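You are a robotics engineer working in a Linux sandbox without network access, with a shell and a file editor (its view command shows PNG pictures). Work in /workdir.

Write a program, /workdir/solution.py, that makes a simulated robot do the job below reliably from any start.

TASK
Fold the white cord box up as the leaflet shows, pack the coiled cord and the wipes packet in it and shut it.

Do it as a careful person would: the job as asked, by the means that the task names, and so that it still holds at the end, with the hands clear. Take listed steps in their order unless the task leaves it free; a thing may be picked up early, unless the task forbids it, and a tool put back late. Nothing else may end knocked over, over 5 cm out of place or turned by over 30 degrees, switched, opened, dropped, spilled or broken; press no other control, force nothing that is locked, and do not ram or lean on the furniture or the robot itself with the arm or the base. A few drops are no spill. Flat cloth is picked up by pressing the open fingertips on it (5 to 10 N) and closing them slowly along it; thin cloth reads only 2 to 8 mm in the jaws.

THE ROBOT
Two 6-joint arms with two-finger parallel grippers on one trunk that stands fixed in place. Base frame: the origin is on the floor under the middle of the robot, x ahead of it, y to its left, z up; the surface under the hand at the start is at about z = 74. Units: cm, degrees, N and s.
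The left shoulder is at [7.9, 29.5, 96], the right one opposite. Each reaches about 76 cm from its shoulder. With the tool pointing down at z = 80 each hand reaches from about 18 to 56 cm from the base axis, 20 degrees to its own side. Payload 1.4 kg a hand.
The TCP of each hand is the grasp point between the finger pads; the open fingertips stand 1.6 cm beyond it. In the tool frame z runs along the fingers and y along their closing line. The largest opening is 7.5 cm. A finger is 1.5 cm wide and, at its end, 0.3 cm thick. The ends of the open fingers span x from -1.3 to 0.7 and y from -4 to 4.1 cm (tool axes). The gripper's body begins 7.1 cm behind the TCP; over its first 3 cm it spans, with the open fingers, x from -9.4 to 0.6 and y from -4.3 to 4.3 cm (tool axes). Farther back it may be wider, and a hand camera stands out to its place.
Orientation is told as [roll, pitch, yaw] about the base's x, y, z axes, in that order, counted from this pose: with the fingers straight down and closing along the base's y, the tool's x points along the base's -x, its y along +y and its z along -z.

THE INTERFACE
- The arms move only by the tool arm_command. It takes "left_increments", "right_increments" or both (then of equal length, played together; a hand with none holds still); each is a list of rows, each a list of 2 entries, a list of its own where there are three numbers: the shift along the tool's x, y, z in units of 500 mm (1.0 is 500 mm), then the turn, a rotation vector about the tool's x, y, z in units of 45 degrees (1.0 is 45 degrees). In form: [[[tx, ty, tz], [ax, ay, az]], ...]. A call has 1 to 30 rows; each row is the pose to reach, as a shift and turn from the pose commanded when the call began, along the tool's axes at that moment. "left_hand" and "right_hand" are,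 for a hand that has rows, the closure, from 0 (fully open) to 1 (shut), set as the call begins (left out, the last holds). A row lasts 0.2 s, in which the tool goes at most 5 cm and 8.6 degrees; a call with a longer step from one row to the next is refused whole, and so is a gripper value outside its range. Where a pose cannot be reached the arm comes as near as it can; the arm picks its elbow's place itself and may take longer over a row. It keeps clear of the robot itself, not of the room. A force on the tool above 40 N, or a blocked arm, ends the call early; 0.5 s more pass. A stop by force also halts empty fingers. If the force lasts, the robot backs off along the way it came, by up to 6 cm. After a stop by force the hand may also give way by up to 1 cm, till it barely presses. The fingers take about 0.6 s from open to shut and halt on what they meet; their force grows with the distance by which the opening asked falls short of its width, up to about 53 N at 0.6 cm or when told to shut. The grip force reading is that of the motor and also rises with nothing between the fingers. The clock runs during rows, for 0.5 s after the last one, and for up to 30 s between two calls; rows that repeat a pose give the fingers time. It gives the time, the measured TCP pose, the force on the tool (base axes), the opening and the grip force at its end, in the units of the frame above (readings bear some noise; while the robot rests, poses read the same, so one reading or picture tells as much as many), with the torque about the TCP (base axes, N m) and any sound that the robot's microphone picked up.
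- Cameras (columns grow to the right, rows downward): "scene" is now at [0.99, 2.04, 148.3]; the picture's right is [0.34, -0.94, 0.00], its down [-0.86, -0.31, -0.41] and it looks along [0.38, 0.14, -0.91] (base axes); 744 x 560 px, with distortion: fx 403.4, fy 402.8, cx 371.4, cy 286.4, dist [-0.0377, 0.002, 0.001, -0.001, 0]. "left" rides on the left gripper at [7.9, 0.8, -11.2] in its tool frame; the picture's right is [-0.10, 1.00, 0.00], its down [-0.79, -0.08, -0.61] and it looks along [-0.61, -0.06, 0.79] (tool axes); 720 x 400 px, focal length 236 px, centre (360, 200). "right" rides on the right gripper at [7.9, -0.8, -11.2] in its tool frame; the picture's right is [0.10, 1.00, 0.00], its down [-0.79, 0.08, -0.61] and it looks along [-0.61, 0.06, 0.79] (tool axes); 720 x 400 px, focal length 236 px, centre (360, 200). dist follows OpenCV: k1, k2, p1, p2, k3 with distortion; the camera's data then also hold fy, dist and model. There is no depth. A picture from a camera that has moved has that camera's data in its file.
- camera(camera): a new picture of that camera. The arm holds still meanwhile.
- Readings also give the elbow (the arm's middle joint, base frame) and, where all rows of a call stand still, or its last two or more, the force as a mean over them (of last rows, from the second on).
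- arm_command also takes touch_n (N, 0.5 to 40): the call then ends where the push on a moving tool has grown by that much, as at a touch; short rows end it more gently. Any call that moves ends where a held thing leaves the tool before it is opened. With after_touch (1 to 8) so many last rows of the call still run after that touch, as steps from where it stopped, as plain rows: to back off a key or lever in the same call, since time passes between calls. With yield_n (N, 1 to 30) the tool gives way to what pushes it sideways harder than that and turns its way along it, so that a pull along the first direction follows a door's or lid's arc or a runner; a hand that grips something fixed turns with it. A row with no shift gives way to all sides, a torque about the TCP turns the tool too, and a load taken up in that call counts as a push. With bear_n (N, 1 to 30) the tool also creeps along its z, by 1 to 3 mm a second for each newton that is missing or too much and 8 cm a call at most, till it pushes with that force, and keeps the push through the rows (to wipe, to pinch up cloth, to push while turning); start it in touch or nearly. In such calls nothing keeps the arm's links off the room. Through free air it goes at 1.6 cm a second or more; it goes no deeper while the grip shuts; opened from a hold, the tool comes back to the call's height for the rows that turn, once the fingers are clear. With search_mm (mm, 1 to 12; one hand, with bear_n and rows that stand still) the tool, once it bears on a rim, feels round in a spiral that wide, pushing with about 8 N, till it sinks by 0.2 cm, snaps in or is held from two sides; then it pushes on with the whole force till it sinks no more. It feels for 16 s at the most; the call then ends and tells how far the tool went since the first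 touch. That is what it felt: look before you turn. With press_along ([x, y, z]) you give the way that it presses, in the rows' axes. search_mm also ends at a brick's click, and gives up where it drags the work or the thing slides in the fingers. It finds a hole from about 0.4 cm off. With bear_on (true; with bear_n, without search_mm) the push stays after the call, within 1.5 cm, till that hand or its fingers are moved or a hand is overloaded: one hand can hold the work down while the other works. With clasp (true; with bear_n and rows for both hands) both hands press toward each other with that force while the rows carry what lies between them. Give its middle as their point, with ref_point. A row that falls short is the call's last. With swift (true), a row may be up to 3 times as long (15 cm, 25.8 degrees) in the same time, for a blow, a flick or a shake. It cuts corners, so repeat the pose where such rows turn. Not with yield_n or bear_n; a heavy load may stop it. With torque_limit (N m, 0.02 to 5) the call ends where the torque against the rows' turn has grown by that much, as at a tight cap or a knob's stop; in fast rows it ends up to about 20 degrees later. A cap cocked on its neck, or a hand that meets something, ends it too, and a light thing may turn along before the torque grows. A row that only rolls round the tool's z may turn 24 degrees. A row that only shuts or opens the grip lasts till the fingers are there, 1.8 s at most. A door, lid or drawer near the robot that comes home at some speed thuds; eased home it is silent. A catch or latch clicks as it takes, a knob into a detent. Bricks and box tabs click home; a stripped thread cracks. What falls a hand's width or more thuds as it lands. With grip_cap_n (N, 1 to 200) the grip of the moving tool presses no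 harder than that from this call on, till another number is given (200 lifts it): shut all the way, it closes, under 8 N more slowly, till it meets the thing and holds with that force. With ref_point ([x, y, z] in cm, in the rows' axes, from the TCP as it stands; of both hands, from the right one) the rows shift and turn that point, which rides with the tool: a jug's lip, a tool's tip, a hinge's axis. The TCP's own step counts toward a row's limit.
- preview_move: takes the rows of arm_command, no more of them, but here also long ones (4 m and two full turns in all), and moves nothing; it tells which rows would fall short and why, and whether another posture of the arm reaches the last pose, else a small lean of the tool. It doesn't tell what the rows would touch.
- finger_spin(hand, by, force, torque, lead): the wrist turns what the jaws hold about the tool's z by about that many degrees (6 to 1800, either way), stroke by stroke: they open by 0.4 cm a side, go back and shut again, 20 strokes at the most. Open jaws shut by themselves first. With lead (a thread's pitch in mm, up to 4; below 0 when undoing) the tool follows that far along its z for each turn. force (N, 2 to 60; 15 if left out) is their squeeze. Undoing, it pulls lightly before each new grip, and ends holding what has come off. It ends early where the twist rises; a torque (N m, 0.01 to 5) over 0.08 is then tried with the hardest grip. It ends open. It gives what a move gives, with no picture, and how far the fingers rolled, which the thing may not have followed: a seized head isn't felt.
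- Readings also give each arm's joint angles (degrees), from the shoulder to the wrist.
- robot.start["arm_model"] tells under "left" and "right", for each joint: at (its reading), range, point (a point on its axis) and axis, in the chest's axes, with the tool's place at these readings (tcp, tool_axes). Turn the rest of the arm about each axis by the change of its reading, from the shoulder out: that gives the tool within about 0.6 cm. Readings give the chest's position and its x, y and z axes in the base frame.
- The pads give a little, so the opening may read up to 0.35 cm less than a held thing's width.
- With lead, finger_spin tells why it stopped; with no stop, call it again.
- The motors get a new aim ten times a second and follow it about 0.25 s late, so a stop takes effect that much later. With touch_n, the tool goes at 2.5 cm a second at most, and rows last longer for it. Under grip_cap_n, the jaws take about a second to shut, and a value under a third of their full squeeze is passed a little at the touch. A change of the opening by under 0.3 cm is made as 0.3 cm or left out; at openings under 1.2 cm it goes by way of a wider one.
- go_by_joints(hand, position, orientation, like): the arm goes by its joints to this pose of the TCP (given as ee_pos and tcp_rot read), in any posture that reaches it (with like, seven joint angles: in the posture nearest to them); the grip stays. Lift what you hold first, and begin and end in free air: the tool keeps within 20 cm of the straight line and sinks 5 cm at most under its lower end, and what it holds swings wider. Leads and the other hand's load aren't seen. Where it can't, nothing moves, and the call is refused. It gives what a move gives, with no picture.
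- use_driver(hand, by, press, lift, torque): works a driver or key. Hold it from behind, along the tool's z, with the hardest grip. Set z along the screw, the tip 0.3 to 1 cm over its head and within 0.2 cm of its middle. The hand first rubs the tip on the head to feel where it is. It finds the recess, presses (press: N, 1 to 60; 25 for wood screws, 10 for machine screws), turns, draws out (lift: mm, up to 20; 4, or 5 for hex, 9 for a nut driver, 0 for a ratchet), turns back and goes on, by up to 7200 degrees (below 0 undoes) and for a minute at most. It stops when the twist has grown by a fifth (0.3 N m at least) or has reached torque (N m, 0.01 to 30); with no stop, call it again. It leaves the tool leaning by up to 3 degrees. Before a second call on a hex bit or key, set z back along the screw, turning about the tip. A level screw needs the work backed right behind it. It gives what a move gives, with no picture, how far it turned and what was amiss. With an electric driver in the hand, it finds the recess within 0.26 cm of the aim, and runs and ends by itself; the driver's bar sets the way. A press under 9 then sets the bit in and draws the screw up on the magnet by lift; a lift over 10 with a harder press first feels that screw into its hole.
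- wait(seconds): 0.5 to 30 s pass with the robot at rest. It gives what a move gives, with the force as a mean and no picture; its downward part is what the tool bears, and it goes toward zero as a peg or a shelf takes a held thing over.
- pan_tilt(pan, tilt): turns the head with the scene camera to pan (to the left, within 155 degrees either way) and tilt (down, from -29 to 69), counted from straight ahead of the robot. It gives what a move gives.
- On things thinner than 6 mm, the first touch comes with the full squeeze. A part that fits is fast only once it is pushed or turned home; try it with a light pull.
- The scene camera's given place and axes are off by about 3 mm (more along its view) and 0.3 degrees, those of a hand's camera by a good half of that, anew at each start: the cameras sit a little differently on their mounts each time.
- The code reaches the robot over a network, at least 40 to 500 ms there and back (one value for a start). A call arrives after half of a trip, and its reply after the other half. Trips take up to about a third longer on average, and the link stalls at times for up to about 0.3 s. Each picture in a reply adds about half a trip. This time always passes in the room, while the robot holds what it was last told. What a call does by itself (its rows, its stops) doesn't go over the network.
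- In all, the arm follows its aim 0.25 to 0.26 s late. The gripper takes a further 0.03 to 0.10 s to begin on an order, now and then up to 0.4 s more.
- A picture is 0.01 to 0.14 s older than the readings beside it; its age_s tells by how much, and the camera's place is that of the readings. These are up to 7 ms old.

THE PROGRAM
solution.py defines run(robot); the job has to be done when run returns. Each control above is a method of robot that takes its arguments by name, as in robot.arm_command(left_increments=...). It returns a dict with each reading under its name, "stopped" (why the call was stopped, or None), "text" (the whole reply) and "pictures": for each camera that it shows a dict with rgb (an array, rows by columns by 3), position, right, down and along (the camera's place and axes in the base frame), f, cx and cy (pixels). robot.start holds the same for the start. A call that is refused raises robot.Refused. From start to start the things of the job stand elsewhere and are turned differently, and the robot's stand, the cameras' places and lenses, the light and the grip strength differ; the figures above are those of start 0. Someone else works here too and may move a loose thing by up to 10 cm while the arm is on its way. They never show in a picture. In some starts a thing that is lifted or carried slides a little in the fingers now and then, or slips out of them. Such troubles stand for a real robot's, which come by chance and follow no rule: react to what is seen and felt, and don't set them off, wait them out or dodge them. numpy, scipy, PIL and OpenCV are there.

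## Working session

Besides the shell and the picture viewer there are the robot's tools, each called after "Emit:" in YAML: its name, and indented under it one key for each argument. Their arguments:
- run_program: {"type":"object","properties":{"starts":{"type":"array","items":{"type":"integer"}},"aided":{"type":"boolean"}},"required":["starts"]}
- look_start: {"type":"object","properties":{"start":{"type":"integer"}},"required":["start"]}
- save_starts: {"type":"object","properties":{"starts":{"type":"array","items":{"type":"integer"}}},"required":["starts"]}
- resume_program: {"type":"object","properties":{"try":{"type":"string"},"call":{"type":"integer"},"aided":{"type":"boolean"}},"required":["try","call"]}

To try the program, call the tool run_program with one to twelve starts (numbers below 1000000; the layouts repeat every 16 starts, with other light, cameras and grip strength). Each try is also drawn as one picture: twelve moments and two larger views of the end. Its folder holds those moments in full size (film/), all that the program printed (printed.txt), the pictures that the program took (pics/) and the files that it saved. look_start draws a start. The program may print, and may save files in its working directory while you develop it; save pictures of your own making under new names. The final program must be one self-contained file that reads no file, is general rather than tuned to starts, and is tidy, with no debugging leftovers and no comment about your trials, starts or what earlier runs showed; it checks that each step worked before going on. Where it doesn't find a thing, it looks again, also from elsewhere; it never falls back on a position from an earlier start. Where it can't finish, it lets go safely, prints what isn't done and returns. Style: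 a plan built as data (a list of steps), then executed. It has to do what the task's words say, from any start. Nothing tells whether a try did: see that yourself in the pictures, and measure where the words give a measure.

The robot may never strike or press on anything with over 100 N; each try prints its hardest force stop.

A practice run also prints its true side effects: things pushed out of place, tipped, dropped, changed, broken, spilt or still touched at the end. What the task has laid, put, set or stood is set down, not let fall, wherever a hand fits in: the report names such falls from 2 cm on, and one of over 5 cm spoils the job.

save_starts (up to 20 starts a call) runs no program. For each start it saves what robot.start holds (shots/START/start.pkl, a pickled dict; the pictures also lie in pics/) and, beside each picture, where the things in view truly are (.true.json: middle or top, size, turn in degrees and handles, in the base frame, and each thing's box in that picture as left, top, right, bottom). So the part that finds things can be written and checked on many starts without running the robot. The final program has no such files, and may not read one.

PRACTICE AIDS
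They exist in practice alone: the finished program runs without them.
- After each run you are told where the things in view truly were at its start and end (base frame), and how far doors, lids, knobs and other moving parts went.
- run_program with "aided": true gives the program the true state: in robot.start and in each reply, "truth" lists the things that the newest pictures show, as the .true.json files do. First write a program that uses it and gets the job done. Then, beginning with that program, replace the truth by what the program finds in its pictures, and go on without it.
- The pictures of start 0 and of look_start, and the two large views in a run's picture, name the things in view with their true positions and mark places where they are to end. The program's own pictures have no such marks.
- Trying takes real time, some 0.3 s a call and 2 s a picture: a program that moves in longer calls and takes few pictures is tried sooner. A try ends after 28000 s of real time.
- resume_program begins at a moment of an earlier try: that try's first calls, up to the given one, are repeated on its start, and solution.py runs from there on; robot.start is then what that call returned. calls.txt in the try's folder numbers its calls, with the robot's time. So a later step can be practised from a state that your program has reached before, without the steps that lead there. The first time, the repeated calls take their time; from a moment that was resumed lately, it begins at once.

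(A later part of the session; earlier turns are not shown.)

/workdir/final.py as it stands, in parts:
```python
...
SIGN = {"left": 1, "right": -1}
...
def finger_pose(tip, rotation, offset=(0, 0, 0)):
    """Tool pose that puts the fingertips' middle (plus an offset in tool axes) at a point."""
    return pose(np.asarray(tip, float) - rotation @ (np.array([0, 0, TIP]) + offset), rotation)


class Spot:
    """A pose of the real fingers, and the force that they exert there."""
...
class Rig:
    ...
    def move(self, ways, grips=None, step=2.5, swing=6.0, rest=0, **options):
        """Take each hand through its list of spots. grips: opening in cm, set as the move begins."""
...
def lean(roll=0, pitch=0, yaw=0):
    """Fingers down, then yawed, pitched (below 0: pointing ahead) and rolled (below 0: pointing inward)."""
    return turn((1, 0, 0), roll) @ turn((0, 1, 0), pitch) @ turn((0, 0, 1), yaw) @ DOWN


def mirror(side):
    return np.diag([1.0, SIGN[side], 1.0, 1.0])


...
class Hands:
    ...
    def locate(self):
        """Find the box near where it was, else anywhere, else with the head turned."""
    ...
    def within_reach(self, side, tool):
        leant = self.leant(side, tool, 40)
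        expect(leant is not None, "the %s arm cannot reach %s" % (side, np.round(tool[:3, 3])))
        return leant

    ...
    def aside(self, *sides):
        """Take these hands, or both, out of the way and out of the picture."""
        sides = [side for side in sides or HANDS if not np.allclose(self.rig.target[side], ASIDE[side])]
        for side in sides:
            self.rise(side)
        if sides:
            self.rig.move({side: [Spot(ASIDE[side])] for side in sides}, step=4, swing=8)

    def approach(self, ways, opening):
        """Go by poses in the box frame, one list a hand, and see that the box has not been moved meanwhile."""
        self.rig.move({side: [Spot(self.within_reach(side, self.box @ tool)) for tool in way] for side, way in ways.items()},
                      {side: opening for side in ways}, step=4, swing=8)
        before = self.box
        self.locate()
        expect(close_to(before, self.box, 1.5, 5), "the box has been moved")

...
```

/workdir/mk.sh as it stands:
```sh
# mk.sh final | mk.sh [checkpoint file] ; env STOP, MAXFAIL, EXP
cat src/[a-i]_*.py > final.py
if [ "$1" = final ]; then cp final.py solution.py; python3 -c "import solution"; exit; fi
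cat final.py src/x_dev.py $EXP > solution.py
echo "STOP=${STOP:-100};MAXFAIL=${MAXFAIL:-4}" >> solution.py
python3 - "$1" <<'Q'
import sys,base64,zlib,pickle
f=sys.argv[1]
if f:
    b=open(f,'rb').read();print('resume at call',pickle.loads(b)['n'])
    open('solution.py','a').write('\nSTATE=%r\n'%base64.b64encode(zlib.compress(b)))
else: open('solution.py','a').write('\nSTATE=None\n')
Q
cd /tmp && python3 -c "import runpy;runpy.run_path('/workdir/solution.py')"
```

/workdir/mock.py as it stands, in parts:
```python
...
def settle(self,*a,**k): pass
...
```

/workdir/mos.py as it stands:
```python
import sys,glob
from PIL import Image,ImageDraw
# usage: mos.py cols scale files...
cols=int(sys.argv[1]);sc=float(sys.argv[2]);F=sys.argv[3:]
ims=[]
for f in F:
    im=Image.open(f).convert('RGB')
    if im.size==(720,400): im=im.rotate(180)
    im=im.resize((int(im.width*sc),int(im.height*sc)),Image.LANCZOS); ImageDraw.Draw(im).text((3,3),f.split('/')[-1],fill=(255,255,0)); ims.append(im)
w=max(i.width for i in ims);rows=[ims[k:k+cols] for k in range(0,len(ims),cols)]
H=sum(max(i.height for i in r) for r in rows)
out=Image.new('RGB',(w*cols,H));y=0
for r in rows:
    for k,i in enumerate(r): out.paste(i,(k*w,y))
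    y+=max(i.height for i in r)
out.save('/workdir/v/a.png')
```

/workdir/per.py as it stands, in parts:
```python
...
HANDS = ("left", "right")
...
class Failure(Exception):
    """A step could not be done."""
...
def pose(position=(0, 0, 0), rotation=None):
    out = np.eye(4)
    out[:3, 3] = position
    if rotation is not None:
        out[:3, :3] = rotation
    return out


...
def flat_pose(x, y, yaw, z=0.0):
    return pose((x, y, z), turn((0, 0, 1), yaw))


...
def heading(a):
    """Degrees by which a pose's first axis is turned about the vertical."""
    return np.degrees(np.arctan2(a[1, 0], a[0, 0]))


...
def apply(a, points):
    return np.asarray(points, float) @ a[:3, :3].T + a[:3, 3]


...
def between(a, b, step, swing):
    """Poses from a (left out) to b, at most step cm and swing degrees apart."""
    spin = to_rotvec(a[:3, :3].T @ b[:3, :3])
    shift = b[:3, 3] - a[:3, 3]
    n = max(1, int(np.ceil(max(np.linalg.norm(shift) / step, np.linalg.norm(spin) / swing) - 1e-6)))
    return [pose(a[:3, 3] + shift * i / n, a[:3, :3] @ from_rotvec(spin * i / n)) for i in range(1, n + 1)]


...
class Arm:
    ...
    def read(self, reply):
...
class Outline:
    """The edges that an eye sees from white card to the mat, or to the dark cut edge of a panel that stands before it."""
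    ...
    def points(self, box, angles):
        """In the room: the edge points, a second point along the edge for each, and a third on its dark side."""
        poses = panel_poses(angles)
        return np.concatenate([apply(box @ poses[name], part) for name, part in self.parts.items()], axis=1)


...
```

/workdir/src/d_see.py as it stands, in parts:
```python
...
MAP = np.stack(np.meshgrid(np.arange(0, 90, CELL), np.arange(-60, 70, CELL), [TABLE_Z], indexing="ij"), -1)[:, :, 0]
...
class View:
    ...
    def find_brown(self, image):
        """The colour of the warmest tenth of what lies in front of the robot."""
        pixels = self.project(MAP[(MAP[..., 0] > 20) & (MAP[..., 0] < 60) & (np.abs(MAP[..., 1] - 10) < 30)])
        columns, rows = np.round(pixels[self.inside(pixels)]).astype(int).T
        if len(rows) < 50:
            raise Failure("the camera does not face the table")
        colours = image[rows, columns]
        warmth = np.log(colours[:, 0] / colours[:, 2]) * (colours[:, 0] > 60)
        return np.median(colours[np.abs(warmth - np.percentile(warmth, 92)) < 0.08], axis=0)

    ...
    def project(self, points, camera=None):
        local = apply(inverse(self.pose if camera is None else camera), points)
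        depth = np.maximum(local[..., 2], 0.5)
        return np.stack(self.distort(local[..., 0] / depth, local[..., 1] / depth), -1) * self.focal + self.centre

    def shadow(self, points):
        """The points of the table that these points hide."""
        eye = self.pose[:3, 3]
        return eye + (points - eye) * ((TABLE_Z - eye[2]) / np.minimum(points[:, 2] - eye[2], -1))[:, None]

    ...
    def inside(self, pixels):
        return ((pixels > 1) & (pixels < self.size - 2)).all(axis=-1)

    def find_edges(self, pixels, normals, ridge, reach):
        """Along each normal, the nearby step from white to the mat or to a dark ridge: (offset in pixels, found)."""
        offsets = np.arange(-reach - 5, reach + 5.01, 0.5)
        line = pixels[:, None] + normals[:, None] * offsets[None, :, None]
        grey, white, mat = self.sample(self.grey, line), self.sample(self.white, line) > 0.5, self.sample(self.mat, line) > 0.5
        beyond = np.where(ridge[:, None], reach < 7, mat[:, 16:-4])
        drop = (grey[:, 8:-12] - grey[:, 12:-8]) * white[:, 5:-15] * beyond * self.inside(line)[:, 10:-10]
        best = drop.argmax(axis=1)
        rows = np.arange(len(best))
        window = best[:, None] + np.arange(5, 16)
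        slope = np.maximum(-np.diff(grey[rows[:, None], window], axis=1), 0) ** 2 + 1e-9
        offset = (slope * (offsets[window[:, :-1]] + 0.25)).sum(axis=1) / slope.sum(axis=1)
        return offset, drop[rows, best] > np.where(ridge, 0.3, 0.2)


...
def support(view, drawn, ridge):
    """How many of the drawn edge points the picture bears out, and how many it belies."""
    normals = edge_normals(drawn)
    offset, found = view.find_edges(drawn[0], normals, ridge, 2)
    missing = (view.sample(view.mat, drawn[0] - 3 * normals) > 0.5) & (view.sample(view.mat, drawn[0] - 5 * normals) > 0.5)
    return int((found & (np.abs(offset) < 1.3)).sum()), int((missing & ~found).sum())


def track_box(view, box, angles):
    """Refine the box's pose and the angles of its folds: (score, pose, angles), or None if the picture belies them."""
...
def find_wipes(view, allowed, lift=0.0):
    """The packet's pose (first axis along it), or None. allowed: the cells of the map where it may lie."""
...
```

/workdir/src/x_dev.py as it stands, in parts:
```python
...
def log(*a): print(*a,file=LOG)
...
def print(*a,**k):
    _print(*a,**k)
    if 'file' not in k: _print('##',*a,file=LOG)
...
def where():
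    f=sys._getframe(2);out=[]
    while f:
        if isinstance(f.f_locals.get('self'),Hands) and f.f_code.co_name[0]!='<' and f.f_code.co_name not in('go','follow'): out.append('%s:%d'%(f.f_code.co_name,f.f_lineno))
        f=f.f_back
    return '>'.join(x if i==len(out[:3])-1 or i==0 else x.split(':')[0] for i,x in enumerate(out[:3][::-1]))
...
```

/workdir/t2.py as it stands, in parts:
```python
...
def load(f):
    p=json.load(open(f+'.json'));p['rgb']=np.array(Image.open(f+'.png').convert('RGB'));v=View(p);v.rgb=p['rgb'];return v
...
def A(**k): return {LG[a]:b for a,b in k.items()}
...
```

View /workdir/v/a.png

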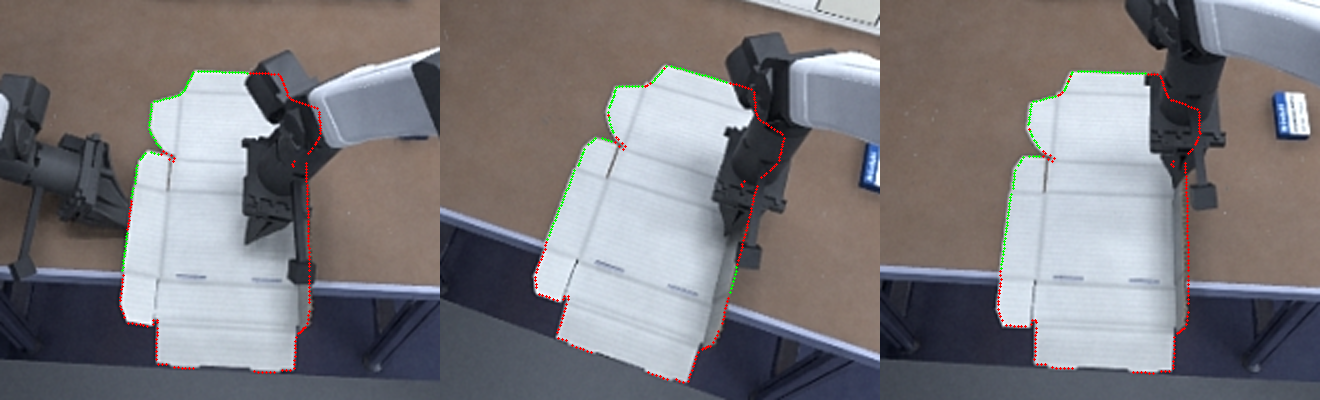

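```bash
cd /workdir; cat > sub.py <<'E'
def sub(f,a,b,n=1):
    f='/workdir/src/'+f;s=open(f).read();assert s.count(a)>=1,(f,a);assert n==0 or s.count(a)==n,(f,a,s.count(a));open(f,'w').write(s.replace(a,b))
E
python3 - <<'E'
from sub import sub
sub('d_see.py','''        """The colour of the warmest tenth of what lies in front of the robot."""
        pixels = self.project(MAP[(MAP[..., 0] > 20) & (MAP[..., 0] < 60) & (np.abs(MAP[..., 1] - 10) < 30)])
        columns, rows = np.round(pixels[self.inside(pixels)]).astype(int).T
        if len(rows) < 50:
            raise Failure("the camera does not face the table")
        colours = image[rows, columns]
''','''        """The colour of the warmest tenth of what the picture shows of the table in front of the robot."""
        pixels = np.mgrid[2:self.size[0]:4, 2:self.size[1]:4].reshape(2, -1).T
        x, y, _ = self.shadow(apply(self.pose, 100 * np.c_[(pixels - self.centre) / self.focal, np.ones(len(pixels))])).T
        columns, rows = pixels[(x > 20) & (x < 62) & (np.abs(y - 5) < 42)].T
        if len(rows) < 50:
            raise Failure("the camera does not face the table")
        colours = image[rows, columns]
''')
sub('d_see.py','''        beyond = np.where(ridge[:, None], reach < 7, mat[:, 16:-4])
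''','''        beyond = (reach < 7) | ~ridge[:, None] & mat[:, 16:-4]
''')
sub('d_see.py','''the nearby step from white to the mat or to a dark ridge''','''the step from white to the mat or, close by, to anything dark''')
E
cat src/[a-d]_*.py > per.py; python3 - <<'E'
from t2 import *
for f in ('059_start1/pics/125_right','059_start6/pics/088_right','059_start6/pics/092_right','059_start6/pics/096_right'):
    v=load('runs/'+f);sm=cv2.GaussianBlur(v.rgb.astype(np.float32)+2,(0,0),0.8)
    r=find_wipes(v,MAP[...,1]>-36);print(v.find_brown(sm),None if r is None else (r[:2,3],heading(r)))
for f,a in(('236',A(Rs=78,Ls=20)),('217',A(Rs=78,Ls=0)),('211',A(Rs=78,Ls=0))):
    v=load('runs/059_start6/pics/%s_scene'%f)
    b=flat_pose(35.4,-0.3,0,74);o=Outline(b,a,v.pose[:3,3]);r=track_box(v,b,a);print(support(v,v.project(o.points(b,a)),o.ridge),len(o.ridge),r and (r[0],r[1][:2,3],r[2]))
import collections
for d in sorted(glob.glob('runs/05[89]*')):
  for c in('scene','left','right'):
    B=[]
    for f in sorted(glob.glob(d+'/pics/*%s.png'%c)):
        v=load(f[:-4]);B.append(v.find_brown(cv2.GaussianBlur(v.rgb.astype(np.float32)+2,(0,0),0.8)))
    B=np.array(B);w=np.log(B[:,0]/B[:,2]);print(d[-10:],c,len(B),B[:,0].min().round(),B[:,0].max().round(),w.min().round(2),w.max().round(2))
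E
cat > e1.py <<'E'

def exp(job,first):
    job.locate()
    for force in (5,9):
        pts={'left':(9,3,0.3),'right':(-12,-3,0.3)}
        def tool(side,box,h=0): return job.within_reach(side,finger_pose(apply(box,pts[side])+(0,0,h),lean(0,0,0.4*(heading(box)-65))))
        b=job.box
        job.rig.move({s:[Spot(tool(s,b,7)),Spot(tool(s,b,1.5))] for s in HANDS},{s:0 for s in HANDS},step=4)
        job.rig.move({s:[Spot(tool(s,b,-0.1),(0,0,-force))] for s in HANDS},step=0.5)
        g=pose((-2,-2,0))@b@flat_pose(0,0,-12)
        job.rig.move({s:[Spot(tool(s,x,-0.1),(0,0,-force)) for x in between(b,g,0.8,2)] for s in HANDS})
        log('goal',g[:2,3],heading(g))
        job.aside();job.locate()
E
EXP=e1.py bash mk.sh runs/059_start0/ck_03.pkl
```

```text
[122.46 101.5   88.25] (array([ 40.6 , -31.83]), np.float64(146.28))
[132.56 112.69  99.99] (array([ 48.76, -22.62]), np.float64(88.44))
[126.96 107.9   95.58] (array([ 48.61, -22.75]), np.float64(87.72))
[132.13 112.42  99.55] (array([ 48.73, -22.92]), np.float64(87.72))
(164, 0) 259 (164, array([35.55, -0.32]), {'right side': np.float64(76.11856398764682), 'left side': np.float64(21.354765195558688)})
(179, 0) 260 (189, array([35.41, -0.09]), {'right side': np.float64(77.01653248785473), 'left side': np.float64(0.4566861379492057)})
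(167, 0) 260 (212, array([35.43, -0.01]), {'right side': np.float64(96.31892097422744), 'left side': np.float64(-1.7219656802005425)})
058_start4 scene 93 115.0 133.0 0.34 0.36
058_start4 left 12 87.0 124.0 0.33 0.36
058_start4 right 12 110.0 137.0 0.28 0.31
059_start0 scene 19 110.0 123.0 0.27 0.28
059_start0 left 8 97.0 133.0 0.28 0.32
059_start0 right 8 115.0 155.0 0.33 0.37
059_start1 scene 11 107.0 120.0 0.19 0.2
059_start1 left 10 87.0 122.0 0.32 0.35
059_start1 right 8 111.0 155.0 0.33 0.35
059_start6 scene 36 113.0 128.0 0.21 0.23
059_start6 left 11 85.0 144.0 0.29 0.32
059_start6 right 14 95.0 133.0 0.28 0.29
059_start9 scene 17 105.0 119.0 0.33 0.35
059_start9 left 16 100.0 133.0 0.32 0.36
059_start9 right 9 98.0 114.0 0.31 0.34
resume at call 49
```

```bash
cd /workdir; python3 - <<'E'
from sub import sub
sub('d_see.py','''        beyond = (reach < 7) | ~ridge[:, None] & mat[:, 16:-4]
''','''        beyond = np.where(ridge[:, None], reach < 7, mat[:, 16:-4] | (reach < 7) & (grey[:, 16:-4] < 0.9))
''')
E
cat src/[a-d]_*.py > per.py; python3 - <<'E'
from t2 import *
for f,a in(('236',A(Rs=78,Ls=20)),('217',A(Rs=78,Ls=0)),('211',A(Rs=78,Ls=0))):
    v=load('runs/059_start6/pics/%s_scene'%f)
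    b=flat_pose(35.4,-0.3,0,74);o=Outline(b,a,v.pose[:3,3]);r=track_box(v,b,a);print(support(v,v.project(o.points(b,a)),o.ridge),len(o.ridge),r and (r[0],r[1][:2,3],r[2]))
E
EXP=e1.py bash mk.sh runs/059_start0/ck_03.pkl
```

```text
(141, 0) 259 (148, array([35.54, -0.31]), {'right side': np.float64(75.7351819182395), 'left side': np.float64(21.394284794128303)})
(150, 0) 260 (164, array([35.39, -0.1 ]), {'right side': np.float64(77.17088591670105), 'left side': np.float64(1.04971518402373)})
(145, 0) 260 (160, array([35.41, -0.06]), {'right side': np.float64(80.30466009646764), 'left side': np.float64(1.595313730845679)})
resume at call 49
```

Emit:
resume_program:
  try: "059_start0"
  call: 49
  aided: true

```text
start 0: the program ran to its end; ended at 97 s after 19 calls; force stops 0; side effects: none; picture: runs/060_start0/film.png
truly, at the start (base frame, cm): white cord box middle [41.3, 10.5, 74.1], turned -25.0 degrees; coiled cord middle [23.4, 23.4, 74.8], turned -84.0 degrees; white cord box inside top [41.4, 10.6, 74.3], turned -25.0 degrees; wipes packet middle [29.8, -12.3, 74.8], turned -50.0 degrees; white cord box inner wall middle [35.4, -2.2, 74.1], turned to 0.0 degrees (shut 90.0, open 0.0); white cord box wall top middle [36.5, 0.2, 74.1], turned to -0.0 degrees (shut 90.0, open 0.0); white cord box left back ear middle [35.2, 22.8, 74.1], turned to 0.0 degrees (shut 90.0, open 0.0); white cord box left front ear middle [27.8, 7.0, 74.1], turned to -0.0 degrees (shut 90.0, open 0.0); white cord box front wall middle [37.7, 2.7, 74.1], turned to -0.0 degrees (shut 90.0, open 0.0); white cord box left side middle [31.5, 15.0, 74.1], turned to -0.0 degrees (shut 90.0, open 0.0); white cord box left lid wing middle [39.7, 30.0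, 74.1], turned to 0.0 degrees (shut 90.0, open 0.0); white cord box back wall middle [44.9, 18.3, 74.1], turned to -0.0 degrees (shut 90.0, open 0.0); white cord box lid middle [48.3, 25.7, 74.1], turned to -0.0 degrees (shut 90.0, open 0.0); white cord box right front ear middle [47.3, -2.1, 74.1], turned to -0.0 degrees (shut 90.0, open 0.0); white cord box lid flap middle [51.6, 32.6, 74.1], turned to 0.0 degrees (shut 90.0, open 0.0); white cord box right back ear middle [54.7, 13.7, 74.1], turned to 0.0 degrees (shut 90.0, open 0.0)
truly, at the end (base frame, cm): white cord box middle [40.7, 10.2, 74.2], turned -26.0 degrees; coiled cord middle [23.4, 23.4, 74.8], turned -84.0 degrees; white cord box inside top [40.8, 10.4, 74.3], turned -26.0 degrees; wipes packet middle [29.8, -12.3, 74.8], turned -50.0 degrees; orange patch cord middle [29.3, -41.0, 74.2]; white cord box left lid wing middle [39.6, 29.8, 74.2], turned to 0.0 degrees (shut 90.0, open 0.0); orange plug middle [42.9, -38.6, 74.5], turned -90.0 degrees; white cord box left back ear middle [34.9, 22.7, 74.2], turned to 0.1 degrees (shut 90.0, open 0.0); orange plug middle [42.9, -43.4, 74.5], turned -90.0 degrees; blue patch cord middle [28.9, -50.4, 74.2]; blue plug middle [42.5, -48.0, 74.5], turned -90.0 degrees; white cord box left side middle [31.1, 15.0, 74.2], turned to 0.1 degrees (shut 90.0, open 0.0); white cord box lid middle [48.1, 25.2, 74.2], turned to -0.0 degrees (shut 90.0, open 0.0); blue plug middle [42.5, -52.8, 74.5], turned -90.0 degrees; white cord box lid flap middle [51.5, 32.0, 74.1], turned to -0.0 degrees (shut 90.0, open 0.0); white cord box back wall middle [44.5, 17.9, 74.2], turned to 0.0 degrees (shut 90.0, open 0.0)
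truly, parts that move: white cord box inner wall turns from 90 (shut) to 0 (open) degrees: 0 at the start, 0 to 0.3 on the way, 0.1 at the end; white cord box wall top turns from 90 (shut) to 0 (open) degrees: -0 at the start, -0.2 to -0 on the way, -0 at the end; white cord box left back ear turns from 90 (shut) to 0 (open) degrees: 0 at the start, 0 to 0.1 on the way, 0.1 at the end; white cord box left front ear turns from 90 (shut) to 0 (open) degrees: -0 at the start, -0 to -0 on the way, 0 at the end; white cord box front wall turns from 90 (shut) to 0 (open) degrees: -0 at the start, -0.1 to -0 on the way, -0 at the end; white cord box left side turns from 90 (shut) to 0 (open) degrees: -0 at the start, -0 to 0.1 on the way, 0.1 at the end; white cord box left lid wing turns from 90 (shut) to 0 (open) degrees: 0 at the start, 0 to 0 on the way, 0 at the end; white cord box back wall turns from 90 (shut) to 0 (open) degrees: -0 at the start, -0 to -0 on the way, 0 at the end
calls 68  | 40.7 10.2 74.2 y63.3 t0 C(23.4 23.4 74.8 y-84 t0) W(29.8 -12.3 74.8 y-50 t0) None
```

```bash
cd /workdir; cat runs/060_start0/log.txt | cut -c1-200 | sed 's/C(.*//'
```

```text
50 LOC 41.4 9.5 y65.1  ||  | 41.3 10.5 74.1 y65.5 t0 
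51   l(8.8 3.0 1.6) e(-0.2 0.0 -0.2) p(0 0 0) w0.00 r(-12.5 2.7 1.8) e(-0.5 -0.3 -0.0) p(0 0 0) w0.00 |  | 41.3 10.5 74.1 y65.3 t0
52   l(8.8 3.2 0.2) e(-0.2 0.2 -0.0) p(0 0 -5) w0.00 r(-12.4 2.9 0.2) e(-0.4 -0.1 0.0) p(0 0 -5) w0.00 |  | 41.3 10.5 74.1 y65.3 t0
53   l(8.4 3.0 0.3) e(1.6 1.0 0.1) p(0 0 -5) w0.00 r(-13.2 1.8 0.4) e(1.9 2.4 0.2) p(0 0 -5) w0.00 |  | 41.2 10.4 74.1 y64.6 t0
goal [39.37  7.48] 53.148968490754925
54 aside:940>rise>ease:922  l(7.2 2.7 0.3) e(0.5 0.7 0.1) p(0 0 0) w0.00 |  | 41.2 10.4 74.2 y64.6 t0
55 aside:940>rise:929  l(6.8 1.8 7.9) e(0.1 -0.2 -0.1) p(0 0 0) w0.00 |  | 41.2 10.4 74.2 y64.6 t0
56 aside:940>rise>ease:922  r(-13.9 0.5 0.4) e(1.2 1.1 0.2) p(0 0 0) w0.00 |  | 41.0 10.4 74.1 y64.1 t0
57 aside:940>rise:929  r(-14.8 -0.1 7.8) e(0.2 0.4 -0.2) p(0 0 0) w0.00 |  | 41.0 10.4 74.2 y64.1 t0
58 aside:942  l(18.6 21.2 24.6) e(0.2 0.2 0.2) p(0 0 0) w0.00 r(-44.9 8.8 24.4) e(0.3 0.4 0.1) p(0 0 0) w0.00 |  | 41.0 10.4 74.2 y64.3 t0
59 LOC 41.1 9.3 y64.2  ||  | 41.0 10.4 74.2 y64.3 t0 
60   l(8.7 3.0 1.6) e(-0.3 -0.0 -0.2) p(0 0 0) w0.00 r(-12.6 2.5 1.9) e(-0.6 -0.5 0.1) p(0 0 0) w0.00 |  | 41.0 10.4 74.2 y64.1 t0
61   l(8.8 3.2 0.1) e(-0.2 0.2 -0.1) p(0 0 -9) w0.00 r(-12.5 2.8 0.2) e(-0.5 -0.2 -0.0) p(0 0 -9) w0.00 |  | 41.0 10.4 74.1 y64.1 t0
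62   l(8.5 3.1 0.1) e(1.8 1.1 -0.1) p(0 0 -9) w0.00 r(-12.7 2.4 0.3) e(2.3 2.8 0.1) p(0 0 -9) w0.00 |  | 41.0 10.4 74.2 y64.1 t0
goal [39.1   7.34] 52.24999014202287
63 aside:940>rise>ease:922  l(6.8 2.6 0.3) e(0.0 0.6 0.1) p(0 0 0) w0.00 |  | 41.0 10.3 74.2 y64.1 t0
64 aside:940>rise:929  l(6.6 1.6 7.8) e(-0.2 -0.4 -0.2) p(0 0 0) w0.00 |  | 41.0 10.3 74.2 y64.3 t0
65 aside:940>rise>ease:922  r(-13.8 0.7 0.4) e(1.2 1.2 0.2) p(0 0 0) w0.00 |  | 40.7 10.2 74.2 y63.4 t0
66 aside:940>rise:929  r(-14.9 0.0 7.8) e(0.1 0.5 -0.2) p(0 0 0) w0.00 |  | 40.7 10.2 74.2 y63.4 t0
67 aside:942  l(18.3 21.3 24.6) e(-0.0 0.1 0.2) p(0 0 0) w0.00 r(-44.4 9.9 24.3) e(0.3 0.6 -0.0) p(0 0 0) w0.00 |  | 40.7 10.2 74.2 y63.3 t0
68 LOC 40.8 9.2 y63.6  ||  | 40.7 10.2 74.2 y63.3 t0 
## calls 68  | 40.7 10.2 74.2 y63.3 t0 
```

```bash
cd /workdir; cat > e1.py <<'E'

def exp(job,first):
    job.locate()
    for force,roll,tw in ((4,-12,-0.4),(4,-5,-0.8)):
        def grip(side, box, gap, height):
            return mirror(side) @ finger_pose((-14.0, 8.17 + gap, height), lean(roll, 0, tw * SIGN[side] * heading(box))) @ mirror(side)
        def go(spots, **options):
            job.rig.move({side: [Spot(job.within_reach(side, box @ grip(side, box, gap, height)),
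                                       box[:3, :3] @ (0, -SIGN[side] * inward, -downward))
                                  for box, gap, height, inward, downward in spots] for side in HANDS}, **options)
        b=job.box
        job.approach({side: [grip(side, b, 1, 7)] for side in HANDS}, 0)
        go([(b,1,1.5,0,0)]);job.rig.settle(*HANDS)
        go([(b,0.8,-0.2,0,3)],step=0.4)
        go([(b,0,-0.2,2,3)],step=0.4)
        go([(b,0,-0.2,force,3)],step=0.4)
        job.rig.robot.camera(camera='left');job.rig.robot.camera(camera='right')
        go([(b,0,0.4,force,0)],step=0.4)
        go([(b,0,1.0,force,0)],step=0.4)
        g=pose((-2,-2,0))@b@flat_pose(0,0,-8)
        go([(x,0,1.0,force,0) for x in between(b,g,0.8,2)])
        log('goal',g[:2,3],heading(g))
        go([(g, 0, 0.3, force, 0), (g, 0.3, 0.3, 0, 0), (g, 1, 0.6, 0, 0)], step=0.4)
        job.box=g
        job.aside();job.locate()
E
EXP=e1.py bash mk.sh runs/059_start0/ck_03.pkl
```

```text
resume at call 49
```

Emit:
resume_program:
  try: "059_start0"
  call: 49
  aided: true

```text
start 0: the program ran to its end; ended at 76 s after 10 calls; force stops 0; side effects: none; picture: runs/061_start0/film.png
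truly, at the start (base frame, cm): white cord box middle [41.3, 10.5, 74.1], turned -25.0 degrees; coiled cord middle [23.4, 23.4, 74.8], turned -84.0 degrees; white cord box inside top [41.4, 10.6, 74.3], turned -25.0 degrees; wipes packet middle [29.8, -12.3, 74.8], turned -50.0 degrees; white cord box inner wall middle [35.4, -2.2, 74.1], turned to 0.0 degrees (shut 90.0, open 0.0); white cord box wall top middle [36.5, 0.2, 74.1], turned to -0.0 degrees (shut 90.0, open 0.0); white cord box left back ear middle [35.2, 22.8, 74.1], turned to 0.0 degrees (shut 90.0, open 0.0); white cord box left front ear middle [27.8, 7.0, 74.1], turned to -0.0 degrees (shut 90.0, open 0.0); white cord box front wall middle [37.7, 2.7, 74.1], turned to -0.0 degrees (shut 90.0, open 0.0); white cord box left side middle [31.5, 15.0, 74.1], turned to -0.0 degrees (shut 90.0, open 0.0); white cord box left lid wing middle [39.7, 30.0, 74.1], turned to 0.0 degrees (shut 90.0, open 0.0); white cord box back wall middle [44.9, 18.3, 74.1], turned to -0.0 degrees (shut 90.0, open 0.0); white cord box lid middle [48.3, 25.7, 74.1], turned to -0.0 degrees (shut 90.0, open 0.0); white cord box right front ear middle [47.3, -2.1, 74.1], turned to -0.0 degrees (shut 90.0, open 0.0); white cord box lid flap middle [51.6, 32.6, 74.1], turned to 0.0 degrees (shut 90.0, open 0.0); white cord box right back ear middle [54.7, 13.7, 74.1], turned to 0.0 degrees (shut 90.0, open 0.0)
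truly, at the end (base frame, cm): white cord box middle [41.3, 10.5, 74.1], turned -25.0 degrees; coiled cord middle [23.4, 23.4, 74.8], turned -84.0 degrees; white cord box inside top [41.4, 10.6, 74.3], turned -25.0 degrees; wipes packet middle [29.8, -12.3, 74.8], turned -50.0 degrees; white cord box right front ear middle [47.3, -2.1, 74.1], turned to -0.0 degrees (shut 90.0, open 0.0); white cord box left front ear middle [27.8, 7.0, 74.1], turned to -0.0 degrees (shut 90.0, open 0.0); white cord box inner wall middle [35.4, -2.2, 74.1], turned to 0.0 degrees (shut 90.0, open 0.0); white cord box wall top middle [36.5, 0.2, 74.1], turned to -0.0 degrees (shut 90.0, open 0.0); white cord box front wall middle [37.7, 2.7, 74.1], turned to -0.0 degrees (shut 90.0, open 0.0); white cord box right side middle [51.1, 6.0, 74.1], turned to -0.0 degrees (shut 90.0, open 0.0); white cord box left side middle [31.5, 15.0, 74.1], turned to -0.0 degrees (shut 90.0, open 0.0); white cord box right back ear middle [54.7, 13.7, 74.1], turned to 0.0 degrees (shut 90.0, open 0.0); white cord box left back ear middle [35.2, 22.8, 74.1], turned to 0.0 degrees (shut 90.0, open 0.0); white cord box back wall middle [44.9, 18.3, 74.1], turned to -0.0 degrees (shut 90.0, open 0.0); leaflet middle [70.9, 7.6, 87.3], turned -100.0 degrees; white cord box right lid wing middle [57.2, 21.8, 74.1], turned to 0.0 degrees (shut 90.0, open 0.0)
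truly, parts that move: white cord box inner wall turns from 90 (shut) to 0 (open) degrees: 0 at the start, 0 to 0 on the way, 0 at the end; white cord box wall top turns from 90 (shut) to 0 (open) degrees: -0 at the start, -0 to -0 on the way, -0 at the end; white cord box left back ear turns from 90 (shut) to 0 (open) degrees: 0 at the start, 0 to 0 on the way, 0 at the end; white cord box left front ear turns from 90 (shut) to 0 (open) degrees: -0 at the start, -0 to -0 on the way, -0 at the end; white cord box front wall turns from 90 (shut) to 0 (open) degrees: -0 at the start, -0 to -0 on the way, -0 at the end; white cord box left side turns from 90 (shut) to 0 (open) degrees: -0 at the start, -0 to -0 on the way, -0 at the end; white cord box left lid wing turns from 90 (shut) to 0 (open) degrees: 0 at the start, 0 to 0 on the way, 0 at the end; white cord box back wall turns from 90 (shut) to 0 (open) degrees: -0 at the start, -0 to -0 on the way, -0 at the end
rip(side, box, gap, height)),
    ~~~~~~~~~~~~^^^^^^^^^^^^^^^^^^^^^^^^^^^^^^^^^^^^^^^^^^^^^^^^^^^^^^^^^^^^^^^^^^^^^^^^^
                               box[:3, :3] @ (0, -SIGN[side] * inward, -downward))
                               ^^^^^^^^^^^^^^^^^^^^^^^^^^^^^^^^^^^^^^^^^^^^^^^^^^^
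                          for box, gap, height, inward, downward in spots] for side in HANDS}, **options)
                          ^^^^^^^^^^^^^^^^^^^^^^^^^^^^^^^^^^^^^^^^^^^^^^^^^^^^^^^^^^^^^^^^^^^^^^^^^^^^^^^
  File "solution.py", line 730, in move
    self.send(commands, grips, **options)
    ~~~~~~~~~^^^^^^^^^^^^^^^^^^^^^^^^^^^^
  File "solution.py", line 711, in send
    raise Failure("a move was cut short: " + stopped)
<run_path>.Failure: a move was cut short: left hand out of reach, approached as far as the arm can: row 3 (row 3: the arm would meet the robot's body; short by 0.7 cm and 1.0 degrees)

calls 59  | 41.3 10.5 74.1 y65.3 t0 C(23.4 23.4 74.8 y-84 t0) W(29.8 -12.3 74.8 y-50 t0) None
```

```bash
cd /workdir; cat runs/061_start0/log.txt | grep -v aside | cut -c1-200 | sed 's/C(.*//'; python3 mos.py 2 1 $(ls runs/061_start0/pics/*left.png runs/061_start0/pics/*right.png | grep -v 000_ | sort | tail -4)
```

```text
50 LOC 41.4 9.5 y65.1  ||  | 41.3 10.5 74.1 y65.5 t0 
51 approach:946  l(-14.1 9.5 6.8) e(-0.1 0.3 -0.2) p(0 0 0) w0.00 r(-13.8 9.1 6.7) e(0.2 -0.1 -0.3) p(0 0 0) w0.00 |  | 41.3 10.5 74.1 y65.3 t0
52 LOC 41.4 9.5 y65.0  ||  | 41.3 10.5 74.1 y65.3 t0 
53   l(-13.8 9.9 1.2) e(0.2 0.7 -0.3) p(0 0 0) w0.00 r(-14.3 8.8 1.6) e(-0.3 -0.4 0.1) p(0 0 0) w0.00 |  | 41.3 10.5 74.1 y65.3 t0
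54   l(-14.3 8.7 1.6) e(-0.3 -0.4 0.1) p(0 0 0) w0.00 r(-13.9 9.3 1.1) e(0.1 0.0 -0.4) p(0 0 0) w0.00 |  | 41.3 10.5 74.1 y65.3 t0
55   l(-14.0 9.1 1.5) e(0.0 -0.0 0.0) p(0 0 0) w0.00 r(-13.7 9.5 1.8) e(0.3 0.3 0.3) p(0 0 0) w0.00 |  | 41.3 10.5 74.1 y65.3 t0
56   r(-13.8 9.4 1.5) e(0.2 0.2 0.0) p(0 0 0) w0.00 |  | 41.3 10.5 74.1 y65.3 t0
57   r(-14.2 9.1 1.2) e(-0.2 -0.1 -0.3) p(0 0 0) w0.00 |  | 41.3 10.5 74.1 y65.3 t0
58   r(-13.6 9.5 1.8) e(0.4 0.3 0.3) p(0 0 0) w0.00 |  | 41.3 10.5 74.1 y65.3 t0
59   l(-13.8 9.5 0.6) e(0.2 0.6 0.8) p(0 0 -3) w0.00 r(-13.9 9.2 0.2) e(0.1 0.2 0.4) p(0 0 -3) w0.00 |  | 41.3 10.5 74.1 y65.3 t0
## rip(side, box, gap, height)),
    ~~~~~~~~~~~~^^^^^^^^^^^^^^^^^^^^^^^^^^^^^^^^^^^^^^^^^^^^^^^^^^^^^^^^^^^^^^^^^^^^^^^^^
                               box[:3, :3] @ (0, -SIGN[side] * inward, -downward))
                               ^^^^^^^^^^^^^^^^^^^^^^^^^^^^^^^^^^^^^^^^^^^^^^^^^^^
                          for box, gap, height, inward, downward in spots] for side in HANDS}, **options)
                          ^^^^^^^^^^^^^^^^^^^^^^^^^^^^^^^^^^^^^^^^^^^^^^^^^^^^^^^^^^^^^^^^^^^^^^^^^^^^^^^
  File "solution.py", line 730, in move
    self.send(commands, grips, **options)
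    ~~~~~~~~~^^^^^^^^^^^^^^^^^^^^^^^^^^^^
  File "solution.py", line 711, in send
    raise Failure("a move was cut short: " + stopped)
<run_path>.Failure: a move was cut short: left hand out of reach, approached as far as the arm can: row 3 (row 3: the arm would meet the robot's body; short by 0.7 cm and 1.0 degrees)

## calls 59  | 41.3 10.5 74.1 y65.3 t0 ls: cannot access 'runs/061_start0/pics/*left.png': No such file or directory
ls: cannot access 'runs/061_start0/pics/*right.png': No such file or directory
Traceback (most recent call last):
  File "/workdir/mos.py", line 10, in <module>
    w=max(i.width for i in ims);rows=[ims[k:k+cols] for k in range(0,len(ims),cols)]
ValueError: max() iterable argument is empty
```

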